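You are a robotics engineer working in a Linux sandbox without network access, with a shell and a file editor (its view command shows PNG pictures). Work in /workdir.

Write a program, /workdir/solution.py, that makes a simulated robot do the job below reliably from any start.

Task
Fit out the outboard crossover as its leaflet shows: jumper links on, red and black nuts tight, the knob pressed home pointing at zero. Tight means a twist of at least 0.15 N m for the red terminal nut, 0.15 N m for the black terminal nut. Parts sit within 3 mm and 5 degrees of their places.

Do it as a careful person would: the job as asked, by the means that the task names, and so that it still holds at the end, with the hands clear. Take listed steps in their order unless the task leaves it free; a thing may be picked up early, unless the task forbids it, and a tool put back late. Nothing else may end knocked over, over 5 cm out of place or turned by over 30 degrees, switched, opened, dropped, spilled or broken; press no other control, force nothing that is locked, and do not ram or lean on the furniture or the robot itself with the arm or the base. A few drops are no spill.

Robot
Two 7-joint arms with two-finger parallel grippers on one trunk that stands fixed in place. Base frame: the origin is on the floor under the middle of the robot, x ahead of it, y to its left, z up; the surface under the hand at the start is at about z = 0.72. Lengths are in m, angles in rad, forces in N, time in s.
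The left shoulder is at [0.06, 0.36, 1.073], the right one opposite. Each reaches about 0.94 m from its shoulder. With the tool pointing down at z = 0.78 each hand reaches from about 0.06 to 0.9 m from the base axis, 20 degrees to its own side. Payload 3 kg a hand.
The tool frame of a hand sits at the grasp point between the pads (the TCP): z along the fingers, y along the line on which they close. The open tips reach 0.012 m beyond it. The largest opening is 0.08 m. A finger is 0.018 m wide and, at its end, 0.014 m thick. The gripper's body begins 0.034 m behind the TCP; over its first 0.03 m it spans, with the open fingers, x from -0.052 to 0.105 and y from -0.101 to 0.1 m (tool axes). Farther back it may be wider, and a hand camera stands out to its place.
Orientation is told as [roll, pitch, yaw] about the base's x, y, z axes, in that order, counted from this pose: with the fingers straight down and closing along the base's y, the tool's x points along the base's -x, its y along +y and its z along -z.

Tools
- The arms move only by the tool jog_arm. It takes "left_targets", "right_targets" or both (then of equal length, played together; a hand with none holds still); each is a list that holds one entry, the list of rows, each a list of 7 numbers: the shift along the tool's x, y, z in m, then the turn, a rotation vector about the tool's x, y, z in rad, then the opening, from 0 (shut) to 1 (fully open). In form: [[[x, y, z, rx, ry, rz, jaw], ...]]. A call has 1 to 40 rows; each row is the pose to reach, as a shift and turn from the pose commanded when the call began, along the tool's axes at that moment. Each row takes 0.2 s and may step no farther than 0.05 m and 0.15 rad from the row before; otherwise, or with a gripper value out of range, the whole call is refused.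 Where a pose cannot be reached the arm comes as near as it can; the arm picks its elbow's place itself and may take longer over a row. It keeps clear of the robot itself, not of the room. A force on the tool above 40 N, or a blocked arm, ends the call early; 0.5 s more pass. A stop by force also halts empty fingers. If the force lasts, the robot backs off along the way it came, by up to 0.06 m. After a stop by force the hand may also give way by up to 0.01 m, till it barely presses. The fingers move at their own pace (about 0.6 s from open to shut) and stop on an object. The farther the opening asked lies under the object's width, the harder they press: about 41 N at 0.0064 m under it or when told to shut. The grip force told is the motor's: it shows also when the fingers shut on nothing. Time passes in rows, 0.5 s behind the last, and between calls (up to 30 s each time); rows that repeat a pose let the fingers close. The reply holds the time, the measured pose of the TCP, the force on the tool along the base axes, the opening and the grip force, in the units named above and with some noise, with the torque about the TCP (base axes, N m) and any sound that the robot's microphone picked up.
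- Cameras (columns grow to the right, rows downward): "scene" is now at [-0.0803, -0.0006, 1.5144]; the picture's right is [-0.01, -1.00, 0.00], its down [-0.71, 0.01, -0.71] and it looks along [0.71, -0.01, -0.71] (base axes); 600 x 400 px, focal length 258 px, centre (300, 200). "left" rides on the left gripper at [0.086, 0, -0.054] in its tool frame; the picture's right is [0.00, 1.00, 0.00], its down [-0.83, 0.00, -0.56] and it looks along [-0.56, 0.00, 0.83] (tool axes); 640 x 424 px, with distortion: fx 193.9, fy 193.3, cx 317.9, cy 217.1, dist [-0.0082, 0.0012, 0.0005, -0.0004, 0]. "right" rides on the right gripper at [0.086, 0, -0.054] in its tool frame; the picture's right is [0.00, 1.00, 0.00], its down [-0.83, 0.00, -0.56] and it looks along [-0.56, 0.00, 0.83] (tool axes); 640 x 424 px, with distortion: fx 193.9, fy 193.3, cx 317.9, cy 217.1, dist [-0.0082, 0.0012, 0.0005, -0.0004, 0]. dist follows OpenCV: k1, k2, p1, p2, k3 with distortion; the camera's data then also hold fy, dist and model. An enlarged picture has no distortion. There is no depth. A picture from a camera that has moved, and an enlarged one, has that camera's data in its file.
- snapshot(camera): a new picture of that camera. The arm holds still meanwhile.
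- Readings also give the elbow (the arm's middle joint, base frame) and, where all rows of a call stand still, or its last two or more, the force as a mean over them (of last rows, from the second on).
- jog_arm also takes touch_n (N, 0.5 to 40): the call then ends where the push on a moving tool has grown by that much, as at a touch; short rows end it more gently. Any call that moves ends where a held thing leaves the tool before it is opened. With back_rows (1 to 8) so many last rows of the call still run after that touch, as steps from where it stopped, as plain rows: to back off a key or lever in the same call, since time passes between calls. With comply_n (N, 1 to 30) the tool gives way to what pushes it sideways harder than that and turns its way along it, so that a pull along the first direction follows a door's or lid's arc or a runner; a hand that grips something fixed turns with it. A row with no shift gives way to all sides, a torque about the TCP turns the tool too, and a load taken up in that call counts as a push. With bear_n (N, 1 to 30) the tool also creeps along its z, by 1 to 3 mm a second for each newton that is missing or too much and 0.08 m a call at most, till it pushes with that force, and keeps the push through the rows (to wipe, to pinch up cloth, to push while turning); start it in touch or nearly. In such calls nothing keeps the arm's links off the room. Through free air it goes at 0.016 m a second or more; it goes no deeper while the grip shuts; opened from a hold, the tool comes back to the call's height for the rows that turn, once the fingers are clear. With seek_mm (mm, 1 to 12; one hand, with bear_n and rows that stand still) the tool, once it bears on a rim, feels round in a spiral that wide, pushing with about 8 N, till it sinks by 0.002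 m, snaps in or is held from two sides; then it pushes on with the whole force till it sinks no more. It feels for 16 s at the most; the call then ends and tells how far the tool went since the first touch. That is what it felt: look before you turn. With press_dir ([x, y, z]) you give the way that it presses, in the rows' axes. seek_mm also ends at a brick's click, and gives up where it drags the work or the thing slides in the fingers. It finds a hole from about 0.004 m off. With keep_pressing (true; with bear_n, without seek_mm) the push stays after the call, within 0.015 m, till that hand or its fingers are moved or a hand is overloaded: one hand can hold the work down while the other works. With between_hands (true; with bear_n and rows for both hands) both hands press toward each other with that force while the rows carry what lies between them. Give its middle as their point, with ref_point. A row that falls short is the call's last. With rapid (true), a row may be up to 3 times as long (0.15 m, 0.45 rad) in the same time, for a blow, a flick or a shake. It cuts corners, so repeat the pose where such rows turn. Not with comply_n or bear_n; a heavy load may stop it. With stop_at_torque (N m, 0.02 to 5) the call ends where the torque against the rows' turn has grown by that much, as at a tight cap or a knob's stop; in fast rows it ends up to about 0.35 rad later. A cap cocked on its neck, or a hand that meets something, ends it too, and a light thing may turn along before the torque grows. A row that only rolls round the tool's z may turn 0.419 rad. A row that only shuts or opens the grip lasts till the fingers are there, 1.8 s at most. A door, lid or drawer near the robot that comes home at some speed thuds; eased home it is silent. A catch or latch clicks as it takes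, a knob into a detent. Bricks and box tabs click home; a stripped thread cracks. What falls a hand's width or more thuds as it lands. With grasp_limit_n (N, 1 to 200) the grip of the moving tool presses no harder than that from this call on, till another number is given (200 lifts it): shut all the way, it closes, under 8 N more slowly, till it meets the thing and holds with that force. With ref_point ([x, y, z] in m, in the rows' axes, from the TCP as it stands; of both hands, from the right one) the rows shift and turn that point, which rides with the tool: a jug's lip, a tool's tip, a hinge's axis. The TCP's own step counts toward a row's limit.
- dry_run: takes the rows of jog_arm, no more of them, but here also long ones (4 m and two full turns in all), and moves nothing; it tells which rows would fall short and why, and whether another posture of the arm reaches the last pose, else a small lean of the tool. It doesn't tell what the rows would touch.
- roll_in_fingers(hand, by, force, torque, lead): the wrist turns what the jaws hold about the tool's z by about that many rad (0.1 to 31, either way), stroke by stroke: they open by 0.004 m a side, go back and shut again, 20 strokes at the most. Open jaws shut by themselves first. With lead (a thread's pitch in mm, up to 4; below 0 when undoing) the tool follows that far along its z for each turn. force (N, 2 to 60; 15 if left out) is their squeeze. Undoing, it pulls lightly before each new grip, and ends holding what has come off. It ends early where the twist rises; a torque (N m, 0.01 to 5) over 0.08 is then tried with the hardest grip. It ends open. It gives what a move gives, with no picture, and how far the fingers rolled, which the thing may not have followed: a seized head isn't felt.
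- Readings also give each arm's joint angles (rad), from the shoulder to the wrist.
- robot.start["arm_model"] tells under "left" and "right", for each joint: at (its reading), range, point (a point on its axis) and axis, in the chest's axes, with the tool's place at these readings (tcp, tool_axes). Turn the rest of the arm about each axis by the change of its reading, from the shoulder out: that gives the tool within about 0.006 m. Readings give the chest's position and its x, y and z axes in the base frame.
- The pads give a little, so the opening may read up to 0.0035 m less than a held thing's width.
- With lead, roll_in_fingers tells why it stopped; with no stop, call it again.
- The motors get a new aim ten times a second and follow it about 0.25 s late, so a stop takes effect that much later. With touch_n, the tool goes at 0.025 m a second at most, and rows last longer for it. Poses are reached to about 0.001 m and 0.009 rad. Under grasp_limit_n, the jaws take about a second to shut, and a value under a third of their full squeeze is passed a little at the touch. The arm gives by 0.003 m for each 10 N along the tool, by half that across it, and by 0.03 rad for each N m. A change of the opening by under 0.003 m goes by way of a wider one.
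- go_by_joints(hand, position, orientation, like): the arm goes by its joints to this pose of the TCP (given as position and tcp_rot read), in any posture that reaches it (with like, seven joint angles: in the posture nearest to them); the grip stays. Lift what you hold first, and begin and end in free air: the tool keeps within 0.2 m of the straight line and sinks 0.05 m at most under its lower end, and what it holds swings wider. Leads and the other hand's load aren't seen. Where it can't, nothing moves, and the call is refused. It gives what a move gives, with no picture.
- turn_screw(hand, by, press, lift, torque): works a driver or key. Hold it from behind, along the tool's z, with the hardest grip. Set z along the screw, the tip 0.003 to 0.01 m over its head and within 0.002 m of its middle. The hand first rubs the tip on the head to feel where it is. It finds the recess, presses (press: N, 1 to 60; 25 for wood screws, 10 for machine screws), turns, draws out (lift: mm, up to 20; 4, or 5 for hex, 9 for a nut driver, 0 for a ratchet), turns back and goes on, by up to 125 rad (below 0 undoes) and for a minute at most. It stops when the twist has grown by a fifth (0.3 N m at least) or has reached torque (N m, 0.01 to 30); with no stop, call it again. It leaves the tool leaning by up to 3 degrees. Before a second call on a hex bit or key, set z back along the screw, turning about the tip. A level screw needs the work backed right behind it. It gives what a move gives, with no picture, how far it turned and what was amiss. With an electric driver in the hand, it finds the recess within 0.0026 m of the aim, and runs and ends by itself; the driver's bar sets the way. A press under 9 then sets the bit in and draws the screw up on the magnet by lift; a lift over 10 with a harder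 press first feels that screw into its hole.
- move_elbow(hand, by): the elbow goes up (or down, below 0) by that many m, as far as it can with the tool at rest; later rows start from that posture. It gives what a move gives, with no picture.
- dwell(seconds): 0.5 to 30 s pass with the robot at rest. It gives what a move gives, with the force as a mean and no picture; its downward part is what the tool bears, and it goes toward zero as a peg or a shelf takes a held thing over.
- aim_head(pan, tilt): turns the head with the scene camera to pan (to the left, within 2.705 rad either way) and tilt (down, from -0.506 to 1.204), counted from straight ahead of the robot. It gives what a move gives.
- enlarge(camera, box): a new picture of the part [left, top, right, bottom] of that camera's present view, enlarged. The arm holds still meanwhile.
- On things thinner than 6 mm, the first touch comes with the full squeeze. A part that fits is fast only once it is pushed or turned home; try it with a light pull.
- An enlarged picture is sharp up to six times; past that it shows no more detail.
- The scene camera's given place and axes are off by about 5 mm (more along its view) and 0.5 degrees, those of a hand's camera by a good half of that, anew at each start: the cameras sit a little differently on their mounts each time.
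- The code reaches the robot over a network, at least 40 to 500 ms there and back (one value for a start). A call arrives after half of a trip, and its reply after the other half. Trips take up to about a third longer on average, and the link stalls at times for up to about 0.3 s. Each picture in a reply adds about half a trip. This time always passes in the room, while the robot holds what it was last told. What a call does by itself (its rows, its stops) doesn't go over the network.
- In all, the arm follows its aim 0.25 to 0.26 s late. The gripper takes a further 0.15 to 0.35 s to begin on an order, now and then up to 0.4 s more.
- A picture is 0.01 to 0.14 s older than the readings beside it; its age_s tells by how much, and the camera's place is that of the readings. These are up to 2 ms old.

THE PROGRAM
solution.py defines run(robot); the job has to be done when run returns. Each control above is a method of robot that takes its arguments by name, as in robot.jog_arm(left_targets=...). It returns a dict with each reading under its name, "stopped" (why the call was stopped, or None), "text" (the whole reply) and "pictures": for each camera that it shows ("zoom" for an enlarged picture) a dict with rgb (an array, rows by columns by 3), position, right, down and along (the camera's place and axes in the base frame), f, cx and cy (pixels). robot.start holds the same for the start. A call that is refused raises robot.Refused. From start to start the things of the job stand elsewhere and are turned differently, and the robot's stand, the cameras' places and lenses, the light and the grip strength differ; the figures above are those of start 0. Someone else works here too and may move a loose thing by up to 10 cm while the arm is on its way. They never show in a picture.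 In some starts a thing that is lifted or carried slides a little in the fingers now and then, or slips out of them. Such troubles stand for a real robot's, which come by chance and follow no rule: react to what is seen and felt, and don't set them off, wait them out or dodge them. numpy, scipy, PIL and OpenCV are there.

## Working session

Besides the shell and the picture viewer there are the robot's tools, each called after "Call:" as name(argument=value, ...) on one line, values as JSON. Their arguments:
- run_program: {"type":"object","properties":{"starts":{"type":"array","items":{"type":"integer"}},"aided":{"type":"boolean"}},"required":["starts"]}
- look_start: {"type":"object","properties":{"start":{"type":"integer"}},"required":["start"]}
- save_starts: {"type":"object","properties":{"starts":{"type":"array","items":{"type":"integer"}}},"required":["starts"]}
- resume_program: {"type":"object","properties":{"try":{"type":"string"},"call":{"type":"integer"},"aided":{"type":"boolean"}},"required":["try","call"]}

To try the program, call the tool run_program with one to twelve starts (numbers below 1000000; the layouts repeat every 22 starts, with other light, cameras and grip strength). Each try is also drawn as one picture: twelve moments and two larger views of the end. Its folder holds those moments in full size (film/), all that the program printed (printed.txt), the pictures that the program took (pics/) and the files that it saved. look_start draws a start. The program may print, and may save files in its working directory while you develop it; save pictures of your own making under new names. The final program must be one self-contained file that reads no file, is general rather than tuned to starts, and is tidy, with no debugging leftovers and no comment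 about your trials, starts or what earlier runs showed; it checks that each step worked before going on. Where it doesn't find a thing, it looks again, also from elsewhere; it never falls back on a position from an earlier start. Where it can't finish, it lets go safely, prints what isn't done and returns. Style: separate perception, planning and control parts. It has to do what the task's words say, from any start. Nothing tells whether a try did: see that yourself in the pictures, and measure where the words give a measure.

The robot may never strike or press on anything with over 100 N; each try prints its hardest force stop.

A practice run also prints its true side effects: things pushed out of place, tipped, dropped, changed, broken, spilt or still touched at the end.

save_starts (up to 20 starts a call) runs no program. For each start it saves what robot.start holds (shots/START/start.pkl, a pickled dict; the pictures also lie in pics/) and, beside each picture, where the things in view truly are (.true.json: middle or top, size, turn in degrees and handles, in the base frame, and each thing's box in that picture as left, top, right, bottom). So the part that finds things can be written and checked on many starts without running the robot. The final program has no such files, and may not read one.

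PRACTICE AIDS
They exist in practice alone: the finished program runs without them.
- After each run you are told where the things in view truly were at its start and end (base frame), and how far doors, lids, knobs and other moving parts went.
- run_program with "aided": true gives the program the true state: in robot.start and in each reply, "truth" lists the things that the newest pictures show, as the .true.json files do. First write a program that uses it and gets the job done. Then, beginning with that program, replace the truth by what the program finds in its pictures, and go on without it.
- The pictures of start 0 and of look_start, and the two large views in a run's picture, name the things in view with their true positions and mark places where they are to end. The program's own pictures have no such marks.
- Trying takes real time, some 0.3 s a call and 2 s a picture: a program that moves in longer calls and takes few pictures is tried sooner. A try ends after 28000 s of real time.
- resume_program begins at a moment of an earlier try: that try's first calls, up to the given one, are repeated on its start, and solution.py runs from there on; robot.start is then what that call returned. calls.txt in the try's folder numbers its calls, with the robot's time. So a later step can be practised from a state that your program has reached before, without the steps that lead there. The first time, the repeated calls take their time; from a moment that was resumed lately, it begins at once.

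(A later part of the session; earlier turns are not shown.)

```bash
cd /workdir/dev; wc -l src/*; cat build.sh; cat src/00_head.py src/10_things.py
```

```text
   64 src/00_head.py
  197 src/10_things.py
  193 src/20_vision.py
  187 src/30_survey.py
  415 src/40_plan.py
  170 src/50_control.py
  443 src/60_job.py
 1669 total
#!/bin/bash
# build.sh [dev]: joins the sources; with "dev" the logging hooks are appended
cd /workdir/dev
python3 - "$@" <<'P'
import glob,sys
text='\n\n'.join(open(f).read() for f in sorted(glob.glob('src/*.py')))
open('sol.py','w').write(text)
extra=''.join('\n\n'+open(f+'.py').read() for f in sys.argv[1:] if f!='lib')
if 'lib' not in sys.argv: open('../solution.py','w').write(text+extra)
P
"""Fits out the outboard crossover: two jumper links, four terminal nuts and the treble knob.

The file has five parts: the things and their measures, perception (pictures to poses),
planning (poses to grasps and routes), control (the arms), and the job that ties them together.
Lengths are in metres, angles in radians, forces in newtons; a pose is a 4 x 4 matrix.
"""
from dataclasses import dataclass, field, replace
from functools import cached_property
from itertools import combinations, product

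import cv2
import numpy as np
from scipy.spatial.transform import Rotation


class Trouble(Exception):
    """A step did not go as planned; the job looks afresh and tries it again."""


def make_pose(position=(0, 0, 0), yaw=0.0, turn=None):
    """Pose at a position, turned by a rotation vector and then about the vertical."""
    pose = np.eye(4)
    pose[:2, :2] = [[np.cos(yaw), -np.sin(yaw)], [np.sin(yaw), np.cos(yaw)]]
    if turn is not None:
        pose[:3, :3] = pose[:3, :3] @ Rotation.from_rotvec(turn).as_matrix()
    pose[:3, 3] = position
    return pose


def inverse(pose):
    return np.linalg.inv(pose)


def transform(pose, points):
    return np.asarray(points) @ pose[:3, :3].T + pose[:3, 3]


def yaw_of(pose):
    return float(np.arctan2(pose[1, 0], pose[0, 0]))


def tilt_of(pose):
    return float(np.arccos(np.clip(pose[2, 2], -1, 1)))


def wrap(angle):
    return (angle + np.pi) % (2 * np.pi) - np.pi


def length(vectors):
    return np.linalg.norm(vectors, axis=-1)


def unit(vectors):
    return vectors / np.maximum(length(vectors), 1e-9)[..., None]


def heading(angle):
    return np.array([np.cos(angle), np.sin(angle)])


def grid(*axes):
    """All combinations of the values along each axis, one per row."""
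    return np.stack(np.meshgrid(*axes, indexing="ij"), -1).reshape(-1, len(axes))
# ======================================================================================
# The things and their measures
# ======================================================================================

BENCH_Z = 0.72
PLATE_Z = BENCH_Z + 0.058

# The box's frame lies in the middle of its top plate: x toward the dial, y toward the "0".
BOX_HALF = (0.100, 0.066)
PLATE_HALF = (0.095, 0.061)
RED_X, BLACK_X, POST_Y = -0.0682, -0.0061, 0.029
POST_RADIUS, POST_TOP, SHOULDER_TOP = 0.0039, 0.0207, 0.00575
SHAFT_XY, SHAFT_TOP = (0.060, -0.004), 0.0161

# A part's frame lies in the middle of its underside; a link's length and the pointer run along y.
LINK_HALF, LINK_SHEET, HAT_HALF, LINK_HEIGHT = (0.0081, 0.0382), 0.002, 0.010, 0.0155
NUT_RADIUS, NUT_HEIGHT = 0.0119, 0.020
KNOB_RADIUS, KNOB_HEIGHT = 0.014, 0.0192

# The leaflet's frame lies in the middle of its lower edge, with x pointing into the leaflet.
LEAFLET_HALF, LEAFLET_HEIGHT, LEAFLET_SLOPE = 0.212, 0.265, 1.73


class Shape:
    """Cylinders and blocks that hide what lies behind them, and the edges that show on them."""

    def __init__(self, spacing=0.0015):
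        self.spacing = spacing
        self.cylinders, self.blocks, self.outlined, self.curves = [], [], [], []

    def add_cylinder(self, x, y, bottom, top, radius, outline=None):
        """`outline` is the range of heights over which its sides show as straight edges."""
        self.cylinders.append((x, y, bottom, top, radius))
        if outline:
            self.outlined.append((x, y, *outline, radius))

    def add_block(self, corner, opposite):
        self.blocks.append((np.minimum(corner, opposite), np.maximum(corner, opposite)))

    def add_ring(self, x, y, z, radius):
        angles = np.linspace(0, 2 * np.pi, max(12, int(2 * np.pi * radius / self.spacing)), endpoint=False)
        cos, sin, zero = np.cos(angles), np.sin(angles), np.zeros_like(angles)
        self.curves.append((np.c_[x + radius * cos, y + radius * sin, z + zero], np.c_[-sin, cos, zero]))

    def add_lines(self, *corners, spacing=None):
        self.curves += [self._line(a, b, spacing) for a, b in zip(corners, corners[1:])]

    def _line(self, start, end, spacing=None):
        span = np.subtract(end, start)
        count = max(1, round(length(span) / (spacing or self.spacing)))
        return start + np.outer((np.arange(count) + 0.5) / count, span), np.tile(unit(span), (count, 1))

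    def edges(self, eye):
        """Points on the edges and the edges' directions there, as seen from `eye`."""
        curves = list(self.curves)
        for x, y, bottom, top, radius in self.outlined:
            away = eye[:2] - (x, y)
            spread = np.arccos(radius / max(length(away), 1.01 * radius))
            for angle in np.arctan2(away[1], away[0]) + np.array([-spread, spread]):
                foot = (x, y) + radius * heading(angle)
                curves.append(self._line((*foot, bottom), (*foot, top), self.spacing / 2))
        return np.vstack([c[0] for c in curves]), np.vstack([c[1] for c in curves])

    def hides(self, points, eye, skin=1e-4):
        """Which points have some of this shape between them and the eye."""
        rays = eye - points
        rays = np.where(np.abs(rays) < 1e-9, 1e-9, rays)
        hidden = np.zeros(len(points), bool)
        for low, high in self.blocks:
            a, b = (low + skin - points) / rays, (high - skin - points) / rays
            hidden |= np.maximum(np.minimum(a, b).max(1), 0) < np.minimum(np.maximum(a, b).min(1), 1)
        flat = (rays[:, :2] ** 2).sum(1)
        for x, y, bottom, top, radius in self.cylinders:
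            offset = points[:, :2] - (x, y)
            middle = -(offset * rays[:, :2]).sum(1) / flat
            half = np.sqrt(np.maximum(middle ** 2 - ((offset ** 2).sum(1) - (radius - skin) ** 2) / flat, 0))
            a, b = (bottom + skin - points[:, 2]) / rays[:, 2], (top - skin - points[:, 2]) / rays[:, 2]
            enter = np.maximum(np.maximum(middle - half, np.minimum(a, b)), 0)
            hidden |= enter < np.minimum(np.minimum(middle + half, np.maximum(a, b)), 1)
        return hidden

    @cached_property
    def hulls(self):
        """The corner points of each solid."""
        circle = heading(np.linspace(0, 2 * np.pi, 16, endpoint=False)).T
        rounds = [np.array([(*((x, y) + radius * c), z) for c in circle for z in (bottom, top)])
                  for x, y, bottom, top, radius in self.cylinders]
        return rounds + [grid(*zip(low, high)) for low, high in self.blocks]


def box_shape():
    shape = Shape(0.002)
    a, b = PLATE_HALF
    shape.add_lines((-a, -b, 0), (a, -b, 0), (a, b, 0), (-a, b, 0), (-a, -b, 0), spacing=0.003)
    shape.add_block((-BOX_HALF[0], -BOX_HALF[1], BENCH_Z - PLATE_Z), (*BOX_HALF, 0))
    for x, y in product((RED_X, BLACK_X), (-POST_Y, POST_Y)):
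        shape.add_cylinder(x, y, -0.001, 0.0044, 0.0099)
        shape.add_cylinder(x, y, 0, SHOULDER_TOP, 0.0082)
        shape.add_cylinder(x, y, 0, POST_TOP - 0.001, POST_RADIUS, outline=(0.011, POST_TOP - 0.002))
        for z, radius in ((0, 0.0099), (0.0044, 0.0099), (SHOULDER_TOP, 0.0082), (POST_TOP, 0.003)):
            shape.add_ring(x, y, z, radius)
    shape.add_cylinder(*SHAFT_XY, 0, SHAFT_TOP - 0.001, 0.003, outline=(0.006, SHAFT_TOP - 0.002))
    shape.add_ring(*SHAFT_XY, SHAFT_TOP, 0.002)
    return shape


def link_shape():
    shape = Shape()
    half, end = LINK_HALF
    inner, under = HAT_HALF - LINK_SHEET, LINK_HEIGHT - LINK_SHEET
    shape.add_block((-half, -HAT_HALF, under), (half, HAT_HALF, LINK_HEIGHT))
    for s in (-1, 1):
        shape.add_block((-half, s * inner, 0), (half, s * end, LINK_SHEET))
        shape.add_block((-half, s * inner, 0), (half, s * HAT_HALF, LINK_HEIGHT))
        shape.add_ring(0, s * POST_Y, LINK_SHEET, 0.00426)
        profile = [(0, LINK_HEIGHT), (HAT_HALF, LINK_HEIGHT), (HAT_HALF, LINK_SHEET), (end, LINK_SHEET),
                   (end, 0), (inner, 0), (inner, under), (0, under)]
        for x in (-half, half):
            shape.add_lines(*[(x, s * y, z) for y, z in profile])
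        for y, z in profile[1:-1]:
            shape.add_lines((-half, s * y, z), (half, s * y, z))
    return shape


def nut_shape():
    shape = Shape()
    shape.add_cylinder(0, 0, 0.0057, NUT_HEIGHT - 0.001, NUT_RADIUS - 0.0002)
    shape.add_cylinder(0, 0, 0.0057, NUT_HEIGHT, 0.011)
    shape.add_cylinder(0, 0, 0, 0.006, 0.0079)
    shape.outlined.append((0, 0, 0.0067, NUT_HEIGHT - 0.001, NUT_RADIUS))
    for z, radius in ((NUT_HEIGHT, 0.00433), (NUT_HEIGHT, 0.011), (0.0057, 0.0117), (0, 0.0079), (0, 0.00433)):
        shape.add_ring(0, 0, z, radius)
    return shape


def knob_shape():
    shape = Shape()
    shape.add_cylinder(0, 0, 0, KNOB_HEIGHT - 0.0012, KNOB_RADIUS, outline=(0.001, KNOB_HEIGHT - 0.002))
    shape.add_cylinder(0, 0, 0, KNOB_HEIGHT, 0.013)
    shape.add_ring(0, 0, KNOB_HEIGHT, 0.013)
    shape.add_ring(0, 0, 0, KNOB_RADIUS)
    return shape


def hand_shape(gap):
    """The fingers and the gripper's body in the tool frame, as the hand's camera sees them."""
    shape = Shape()
    for s in (-1, 1):
        shape.add_block((-0.0095, s * (gap / 2 - 0.0003), -0.006), (0.0095, s * (gap / 2 + 0.0155), 0.013))
        shape.add_block((-0.012, s * (gap / 2 + 0.003), -0.04), (0.012, s * (gap / 2 + 0.029), -0.004))
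    shape.add_block((-0.033, -0.105, -0.1), (0.033, 0.105, -0.032))
    return shape


@dataclass(frozen=True, eq=False)
class Kind:
    """A kind of loose part."""
    name: str
    shape: Shape
    colour: str
    height: float
    width: float        # between the pads
    grip_z: float       # the TCP's height over its underside
    seat_z: float       # its underside's height over the plate once it is fitted
    pin_top: float      # height of the post or shaft that it goes onto


BOX = box_shape()
LINK = Kind("jumper link", link_shape(), "brass", LINK_HEIGHT, 0.016, 0.0165, SHOULDER_TOP, POST_TOP)
RED_NUT = Kind("red nut", nut_shape(), "red", NUT_HEIGHT, 0.0233, 0.023, SHOULDER_TOP + LINK_SHEET, POST_TOP)
BLACK_NUT = replace(RED_NUT, name="black nut", colour="black")
KNOB = Kind("knob", knob_shape(), "grey", KNOB_HEIGHT, 0.0272, 0.021, 0.0037, SHAFT_TOP)
NUTS = (RED_NUT, BLACK_NUT)


@dataclass(frozen=True, eq=False)
class Site:
    """A place on the box where a part belongs."""
    name: str
    kind: Kind
    x: float
    y: float

    def pose(self, box, height=None):
        """The part's pose when seated, or with its underside at that height over the plate."""
        return box @ make_pose((self.x, self.y, self.kind.seat_z if height is None else height))


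SITES = (
    Site("the link on the red posts", LINK, RED_X, 0),
    Site("the link on the black posts", LINK, BLACK_X, 0),
    Site("the red HIGH nut", RED_NUT, RED_X, POST_Y),
    Site("the red LOW nut", RED_NUT, RED_X, -POST_Y),
    Site("the black HIGH nut", BLACK_NUT, BLACK_X, POST_Y),
    Site("the black LOW nut", BLACK_NUT, BLACK_X, -POST_Y),
    Site("the knob", KNOB, *SHAFT_XY),
)
```

```bash
cd /workdir/dev; cat src/20_vision.py
```

```text
# ======================================================================================
# Perception: pictures, and shapes fitted to their edges
# ======================================================================================

GREY_ON_BENCH = np.array([0.20, 0.135])     # log(R/G) and log(B/G) of grey, less the bench's
EDGE_WEIGHTS = np.array([0.7, 1.2, 0.9], np.float32)
EDGE_CONTRAST = 0.035
EDGE_NOISE = 0.0005
ON_A_SURFACE = (0.05, 0.05, 0, 0, 0, 0.5)   # how freely a fit may shift and turn a shape


class Picture:
    """A pinhole picture whose camera has the given pose (right, down, along) in the base frame."""

    def __init__(self, rgb, pose, focal, centre, hand=None):
        self.rgb, self.pose, self.focal, self.centre = rgb, pose, focal, np.asarray(centre) - 0.5
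        self.hand = hand
        self.size = np.array(rgb.shape[1::-1])
        logs = np.log(cv2.GaussianBlur(rgb.astype(np.float32), (0, 0), 0.8) + 10)
        self.tones = np.dstack([logs.mean(2), logs[..., 0] - logs[..., 1], logs[..., 2] - logs[..., 1]])

    @property
    def eye(self):
        return self.pose[:3, 3]

    def project(self, points):
        local = (np.asarray(points) - self.eye) @ self.pose[:3, :3]
        return self.centre + self.focal * local[..., :2] / np.maximum(local[..., 2:], 1e-3)

    def pixel_size(self, points):
        return (np.asarray(points) - self.eye) @ self.pose[:3, 2] / self.focal

    def rays(self, pixels):
        flat = (pixels - self.centre) / self.focal
        return flat @ self.pose[:3, :2].T + self.pose[:3, 2]

    def at_height(self, pixels, z):
        rays = self.rays(pixels)
        return self.eye + rays * ((z - self.eye[2]) / np.minimum(rays[..., 2:], -1e-3))

    def contains(self, pixels, border=3):
        return ((pixels >= border) & (pixels < self.size - border)).all(-1)

    def sample(self, image, pixels):
        """Values of an image of this size at rows by columns of pixel places; 0 outside it."""
        return cv2.remap(image, np.clip(pixels, -9, 9999).astype(np.float32), None, cv2.INTER_LINEAR)

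    def silhouette(self, *bodies, grow=0):
        """Mask of the pixels that the (shape, pose) bodies cover."""
        mask = np.zeros(self.rgb.shape[:2], np.uint8)
        for shape, pose in bodies:
            for hull in shape.hulls:
                corners = np.clip(self.project(transform(pose, hull)), -3e4, 3e4)
                cv2.fillConvexPoly(mask, cv2.convexHull(corners.round().astype(np.int32)), 1)
        return cv2.dilate(mask, disc(grow)) > 0

    @cached_property
    def hand_mask(self):
        return self.silhouette(*[self.hand] if self.hand else [], grow=0.05 * self.focal)

    @cached_property
    def tint(self):
        """Each pixel's colour against grey, judged by the green of the bench."""
        colour = self.tones[..., 1:]
        greenish = (colour[..., 0] < -0.11) & (colour[..., 1] < -0.05)
        if greenish.sum() < 500:
            return colour + 0.18 - GREY_ON_BENCH
        return colour - np.median(colour[greenish], 0) - GREY_ON_BENCH

    @cached_property
    def masks(self):
        strength = length(self.tint)
        hue = np.degrees(np.arctan2(self.tint[..., 1], self.tint[..., 0]))
        bench = length(self.tint + GREY_ON_BENCH) < 0.10
        return {"bench": bench,
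                "plain": (strength < 0.13) & ~bench,
                "brass": (strength > 0.16) & (hue > -112) & (hue < -48),
                "red": (strength > 0.35) & (np.abs(hue) < 22)}


def disc(radius):
    side = 2 * int(round(radius)) + 1
    return cv2.getStructuringElement(cv2.MORPH_ELLIPSE, (side, side))


def visible_edges(picture, shape, pose, others):
    """The edge points in view: their places, directions, pixels and normals in the picture."""
    points, tangents = shape.edges(transform(inverse(pose), picture.eye))
    points, tangents = transform(pose, points), tangents @ pose[:3, :3].T
    shown = picture.contains(picture.project(points))
    for blocker, place in [(shape, pose), *others, *([picture.hand] if picture.hand else [])]:
        into = inverse(place)
        shown &= ~blocker.hides(transform(into, points), transform(into, picture.eye))
    points, tangents = points[shown], tangents[shown]
    pixels = picture.project(points)
    along = unit(picture.project(points + 1e-4 * tangents) - pixels)
    return points, tangents, pixels, along[:, ::-1] * (-1, 1)


def contrast_across(picture, pixels, normals):
    """Strength of an edge at each of rows by columns of pixels, with one normal to a row."""
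    normals = normals[:, None]
    along = normals[..., ::-1] * (1, -1)
    step = sum(picture.sample(picture.tones, pixels + 0.7 * normals + k * along)
               - picture.sample(picture.tones, pixels - 0.7 * normals + k * along) for k in (-1.5, 0, 1.5))
    inside = picture.contains(pixels)
    return length(step * EDGE_WEIGHTS / 3) * inside


def match_edges(picture, shape, pose, others, width):
    """For each edge point in view: the plane through the eye in which the nearest real edge lies."""
    points, tangents, pixels, normals = visible_edges(picture, shape, pose, others)
    if not len(points):
        return points, points, np.zeros(0, bool)
    steps = np.linspace(-1, 1, 41)
    offsets = np.maximum(width / picture.pixel_size(points), 2.0)[:, None] * steps
    contrast = contrast_across(picture, pixels[:, None] + offsets[..., None] * normals[:, None], normals)
    peaks = np.zeros_like(contrast)
    inner = contrast[:, 1:-1]
    peaks[:, 1:-1] = inner * ((inner >= contrast[:, :-2]) & (inner >= contrast[:, 2:]) & (inner > EDGE_CONTRAST))
    rows, best = np.arange(len(points)), np.argmax(np.sqrt(peaks) * np.exp(-steps ** 2), 1)
    planes = unit(np.cross(picture.rays(pixels + offsets[rows, best, None] * normals), tangents))
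    return points, planes, peaks[rows, best] > 0


@dataclass
class Fit:
    pose: np.ndarray
    support: float      # the share of the edges in view that the pictures bear out
    count: int          # how many edge points do so


def fit_shape(pictures, shape, pose, freedom, widths, others=(), axes=np.eye(3), calibrate=False):
    """Move a shape until its edges lie on those in the pictures.

    `freedom` is the expected error of the pose's shift and turn along `axes`, and `widths` are the
    shrinking distances within which edges are sought. With `calibrate`, all pictures' cameras
    are moved too, by one shift and turn in their own axes.
    """
    spread = np.r_[freedom, np.multiply([0.004] * 3 + [0.01] * 3, calibrate)]
    total = np.zeros(12)
    for width in widths:
        slopes, misses, shown = [], [], 0
        for picture in pictures:
            points, planes, found = match_edges(picture, shape, pose, others, width)
            shown += len(points)
            points, planes, camera = points[found], planes[found], picture.pose[:3, :3]
            misses.append(((points - picture.eye) * planes).sum(1))
            slopes.append(np.c_[planes @ axes, np.cross(points - pose[:3, 3], planes) @ axes,
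                                -planes @ camera, -np.cross(points - picture.eye, planes) @ camera])
        slopes, misses = np.vstack(slopes) * spread, np.concatenate(misses)
        pixel = max(picture.pixel_size(pose[:3, 3]) for picture in pictures)
        step = np.zeros(12)
        for _ in range(6):
            weights = 1 / (1 + ((misses + slopes @ step) / max(width / 4, pixel / 2)) ** 2) / EDGE_NOISE ** 2
            step = -np.linalg.solve(slopes.T * weights @ slopes + np.eye(12), slopes.T @ (weights * misses) + total)
        total += step
        change = step * spread
        pose = make_pose(pose[:3, 3] + axes @ change[:3], turn=axes @ change[3:6]) @ make_pose(-pose[:3, 3]) @ pose
        for picture in pictures if calibrate else ():
            picture.pose = picture.pose @ make_pose(change[6:9], turn=change[9:])
    count = int((np.abs(misses + slopes @ step) < max(0.0003, 0.8 * pixel)).sum())
    return Fit(pose, count / max(shown, 1), count)


def best_shift(picture, shape, pose, shifts, others=()):
    """The pose shifted by that one of `shifts` at which its edges meet the most contrast."""
    points, _, _, normals = visible_edges(picture, shape, pose, others)
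    if not len(points):
        return pose
    contrast = contrast_across(picture, picture.project(points[:, None] + shifts), normals)
    score = np.sqrt(np.minimum(contrast, 0.25)).sum(0)
    return make_pose(shifts[np.argmax(score)]) @ pose


def level_shifts(radius, step):
    span = np.arange(-radius, radius + step / 2, step)
    return grid(span, span, [0])


def turned_to_pointer(picture, pose):
    """The knob's pose turned so that its y follows the dark pointer, or None if none shows."""
    angles = np.radians(np.arange(360))
    spokes = np.linspace(0.005, 0.0115, 14)[:, None, None] * heading(angles).T
    face = np.dstack([spokes, np.full(spokes.shape[:2], KNOB_HEIGHT)])
    light = picture.sample(picture.tones, picture.project(transform(pose, face)))[..., 0].mean(0)
    dark = (np.roll(light, 25) + np.roll(light, -25)) / 2 - light
    peak = int(np.argmax(dark))
    if dark[peak] < 0.2:
        return None
    near = np.arange(-20, 21)
    weights = np.maximum(dark[(peak + near) % 360] - dark[peak] / 2, 0)
    return pose @ make_pose(yaw=np.radians(peak + weights @ near / weights.sum() - 90))
```

```bash
cd /workdir/dev; cat src/30_survey.py
```

```text
# ======================================================================================
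# Perception: finding the box, the leaflet and the parts
# ======================================================================================

@dataclass(eq=False)
class Part:
    """A loose part as last seen."""
    kind: Kind
    pose: np.ndarray
    measured: bool = False      # from close by, since the arm last went elsewhere

    @property
    def xy(self):
        return self.pose[:2, 3]


def level_cells(middle, radius, step, z):
    """A square of points at one height, as an array of rows (x) by columns (y)."""
    span = np.arange(-radius, radius + step / 2, step)
    return grid(middle[0] + span, middle[1] + span, [z]).reshape(len(span), len(span), 3)


def match_template(layers, cells, radius, yaws, template):
    """The best score and pose for a flat template; it maps x and y to weights, one per layer."""
    step = cells[1, 0, 0] - cells[0, 0, 0]
    offsets = level_cells((0, 0), step * round(radius / step), step, 0)
    best = (-np.inf, None)
    for yaw in yaws:
        local = transform(make_pose(yaw=-yaw), offsets)
        kernels = template(local[..., 0], local[..., 1])
        score = sum(cv2.filter2D(layer, -1, kernel.astype(np.float32), borderType=cv2.BORDER_CONSTANT)
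                    for layer, kernel in zip(layers, kernels))
        place = np.unravel_index(np.argmax(score), score.shape)
        if score[place] > best[0]:
            best = (score[place], make_pose(cells[place], yaw))
    return best


def find_box(picture, middle, radius, fitted=()):
    """Search a square round `middle` for the grey plate in its brown rim; the box's pose or None."""
    def template(x, y):
        out = np.maximum(np.abs(x) - PLATE_HALF[0], np.abs(y) - PLATE_HALF[1])
        inside, border, rim = out < 0, (out < 0) & (out > -0.007), (out > 0.001) & (out < 0.007)
        return [(inside / inside.sum() + border / border.sum()) / 4 - rim / rim.sum() / 2]

    plain = np.where(picture.masks["plain"], 1, -1).astype(np.float32)
    plain[picture.hand_mask] = 0
    cells = level_cells(middle, radius + 0.12, 0.003, PLATE_Z)
    layer = picture.sample(plain, picture.project(cells))
    score, pose = match_template([layer], cells, 0.13, np.radians(np.arange(0, 180, 3)), template)
    if score < 0.35:
        return None
    fits = [fit_box([picture], pose @ make_pose(yaw=yaw), fitted, (0.005, 0.004, 0.003, 0.002)) for yaw in (0, np.pi)]
    ends = grid(np.linspace(-0.008, 0.008, 5) + RED_X, np.linspace(-0.04, 0.04, 21), [0.004])[None]
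    colourful = [-picture.sample(plain, picture.project(transform(fit.pose, ends))).mean() for fit in fits]
    best = max(zip(fits, colourful), key=lambda pair: pair[0].support + pair[1] / 4)[0]
    return best.pose if best.support > 0.3 else None


def fitted_bodies(box, fitted):
    return [(site.kind.shape, site.pose(box)) for site in fitted]


def fit_box(pictures, box, fitted, widths=(), others=(), calibrate=False):
    return fit_shape(pictures, BOX, box, ON_A_SURFACE, (*widths, 0.0015, 0.001, 0.0007, 0.0005),
                     [*fitted_bodies(box, fitted), *others], calibrate=calibrate)


def find_leaflet(picture, box):
    """The pose of the leaflet's lower edge, where white paper rises from the bench, or None."""
    def template(x, y):
        within = np.abs(y) < LEAFLET_HALF
        front, back = within & (x < -0.003) & (x > -0.015), within & (x > 0.003) & (x < 0.015)
        ends = (np.abs(y) > LEAFLET_HALF + 0.004) & (np.abs(y) < LEAFLET_HALF + 0.03) & (x > 0) & (x < 0.012)
        return 0.4 * front / front.sum() + 0.2 * ends / ends.sum(), 0.4 * back / back.sum()

    bench, light = picture.masks["bench"], picture.tones[..., 0]
    paper = (length(picture.tint) < 0.2) & (light > np.median(light[bench]) + 0.1) & ~bench
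    unseen = picture.silhouette((BOX, box), grow=3)
    cells = level_cells(box[:2, 3], 0.55, 0.004, BENCH_Z)
    layers = [picture.sample(np.where(unseen, 0.7, mask).astype(np.float32), picture.project(cells))
              for mask in (bench, paper)]
    score, pose = match_template(layers, cells, 0.25, np.radians(np.arange(-130, 130, 2)), template)
    return pose if score > 0.72 else None


def find_parts(picture, box):
    """The loose parts on the bench, roughly placed: blobs of their colour and size amid green."""
    masks, light = picture.masks, picture.tones[..., 0]
    covered = picture.silhouette((BOX, box), grow=2) | picture.hand_mask
    millimetre = 0.001 / picture.pixel_size(picture.at_height(picture.size / 2, BENCH_Z))
    parts = []
    for colour in ("brass", "red", "plain"):
        mask = cv2.morphologyEx((masks[colour] & ~covered).astype(np.uint8), cv2.MORPH_CLOSE, disc(millimetre))
        mask = cv2.morphologyEx(mask, cv2.MORPH_OPEN, disc(max(1, millimetre * (1 if colour == "brass" else 2.5))))
        count, labels, stats, _ = cv2.connectedComponentsWithStats(mask)
        for label in range(1, count):
            if not 0.00012 < stats[label, cv2.CC_STAT_AREA] * (0.001 / millimetre) ** 2 < 0.006:
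                continue
            blob = (labels == label).astype(np.uint8)
            around = (cv2.dilate(blob, disc(8 * millimetre + 2)) > cv2.dilate(blob, disc(3 * millimetre + 1))) & ~covered
            green = around & masks["bench"]
            if green.sum() < max(0.5 * around.sum(), 10):
                continue
            lighter = np.median(light[blob > 0]) - np.percentile(light[green], 60)
            kind = {"brass": LINK, "red": RED_NUT}.get(colour, KNOB if lighter > -0.15 else BLACK_NUT)
            part = part_from_blob(picture, kind, np.argwhere(blob)[:, ::-1])
            if part:
                parts.append(part)
    return parts


def part_from_blob(picture, kind, pixels):
    """An upright part where the pixels are, or None if they are not of its size."""
    points = picture.at_height(pixels, BENCH_Z + {LINK: 0.005, KNOB: 0.015}.get(kind, 0.011))[:, :2]
    middle, sides, angle = cv2.minAreaRect(points.astype(np.float32))
    narrow, long = sorted(sides)
    yaw = np.radians(angle) + (np.pi / 2 if sides[0] > sides[1] else 0)
    if kind is LINK:
        fits = 0.045 < long < 0.095 and 0.009 < narrow < 0.042
        yaw = np.arctan2(*np.linalg.eigh(np.cov(points.T))[1][::-1, 0])
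    else:
        fits = 0.016 < long < 0.052 and 0.012 < narrow < 0.036
    return Part(kind, make_pose((*middle, BENCH_Z), yaw)) if fits else None


def measure_part(picture, part, others):
    """The part as fitted to a close picture, or None if the picture does not bear it out."""
    kinds = (BLACK_NUT, KNOB) if part.kind in (BLACK_NUT, KNOB) else (part.kind,)
    fits = []
    for kind in kinds:
        pose = best_shift(picture, kind.shape, part.pose, level_shifts(0.006, 0.0005), others)
        freedom = ON_A_SURFACE if kind is LINK else (*ON_A_SURFACE[:5], 0)
        fits.append((fit_shape([picture], kind.shape, pose, freedom, (0.002, 0.0015, 0.001, 0.0007, 0.0005), others), kind))
    fit, kind = max(fits, key=lambda pair: pair[0].support)
    pose = turned_to_pointer(picture, fit.pose) if kind is KNOB else fit.pose
    return Part(kind, pose, True) if fit.support > 0.5 and pose is not None else None


def measure_held(picture, kind, tool, grip):
    """The held part's pose in the tool frame, sought near `grip`; None if it is not found there."""
    span = np.arange(-0.006, 0.0061, 0.0005)
    slides = grid(span[9:-9], [0], span) @ tool[:3, :3].T
    pose = best_shift(picture, kind.shape, tool @ grip, slides)
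    freedom = (0.002, 0.0003, 0.002, 0.004, 0.05, 0.004)
    fit = fit_shape([picture], kind.shape, pose, freedom, (0.0015, 0.001, 0.0007, 0.0005, 0.0005), axes=tool[:3, :3])
    pose = turned_to_pointer(picture, fit.pose) if kind is KNOB else fit.pose
    return inverse(tool) @ pose if fit.support > 0.4 and pose is not None else None


def measure_on_site(picture, site, box, fitted):
    """The pose, in the box's frame, of the part that is on a site at any height; None if bare."""
    kind = site.kind
    others = [(BOX, box), *fitted_bodies(box, [other for other in fitted if other is not site])]
    heights = np.arange(-0.001, kind.pin_top - kind.seat_z + 0.001, 0.0004)
    pose = best_shift(picture, kind.shape, site.pose(box), grid([0], [0], heights), others)
    freedom = (0.0003, 0.0003, 0.005, 0.05 if kind is LINK else 0.01, 0.01, 0.01)
    fit = fit_shape([picture], kind.shape, pose, freedom, (0.001, 0.0007, 0.0005, 0.0005), others, box[:3, :3])
    pose = turned_to_pointer(picture, fit.pose) if kind is KNOB else fit.pose
    return inverse(box) @ pose if fit.support > 0.5 and pose is not None else None


class BenchMap:
    """How far each point of the bench is from its edge and from things that are not the job's."""
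    STEP = 0.005

    def __init__(self, picture, box, parts):
        cells = level_cells(box[:2, 3], 0.6, self.STEP, BENCH_Z)
        pixels = picture.project(cells)
        self.corner = cells[0, 0, :2]
        green = cv2.morphologyEx(picture.sample(picture.masks["bench"].astype(np.uint8), pixels), cv2.MORPH_OPEN, disc(3))
        top = cv2.fillConvexPoly(np.zeros_like(green), cv2.convexHull(cv2.findNonZero(green)), 1)
        known = picture.silhouette((BOX, box), *[(part.kind.shape, part.pose) for part in parts], grow=12)
        strange = picture.sample((~picture.masks["bench"] & ~known).astype(np.uint8), pixels)
        clutter = cv2.morphologyEx(strange & cv2.erode(top, disc(2)), cv2.MORPH_OPEN, disc(1))
        self.to_edge = self.STEP * cv2.distanceTransform(top, cv2.DIST_L2, 5)
        self.to_clutter = self.STEP * cv2.distanceTransform(1 - clutter, cv2.DIST_L2, 5)

    def read(self, layer, points):
        index = np.clip(np.round((points[..., :2] - self.corner) / self.STEP).astype(int), 0, len(layer) - 1)
        return layer[index[..., 0], index[..., 1]]

    def room_at(self, points):
        return np.minimum(self.read(self.to_edge, points), self.read(self.to_clutter, points))

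    def cluttered(self, points):
        return self.read(self.to_clutter, points) < 0.008
```

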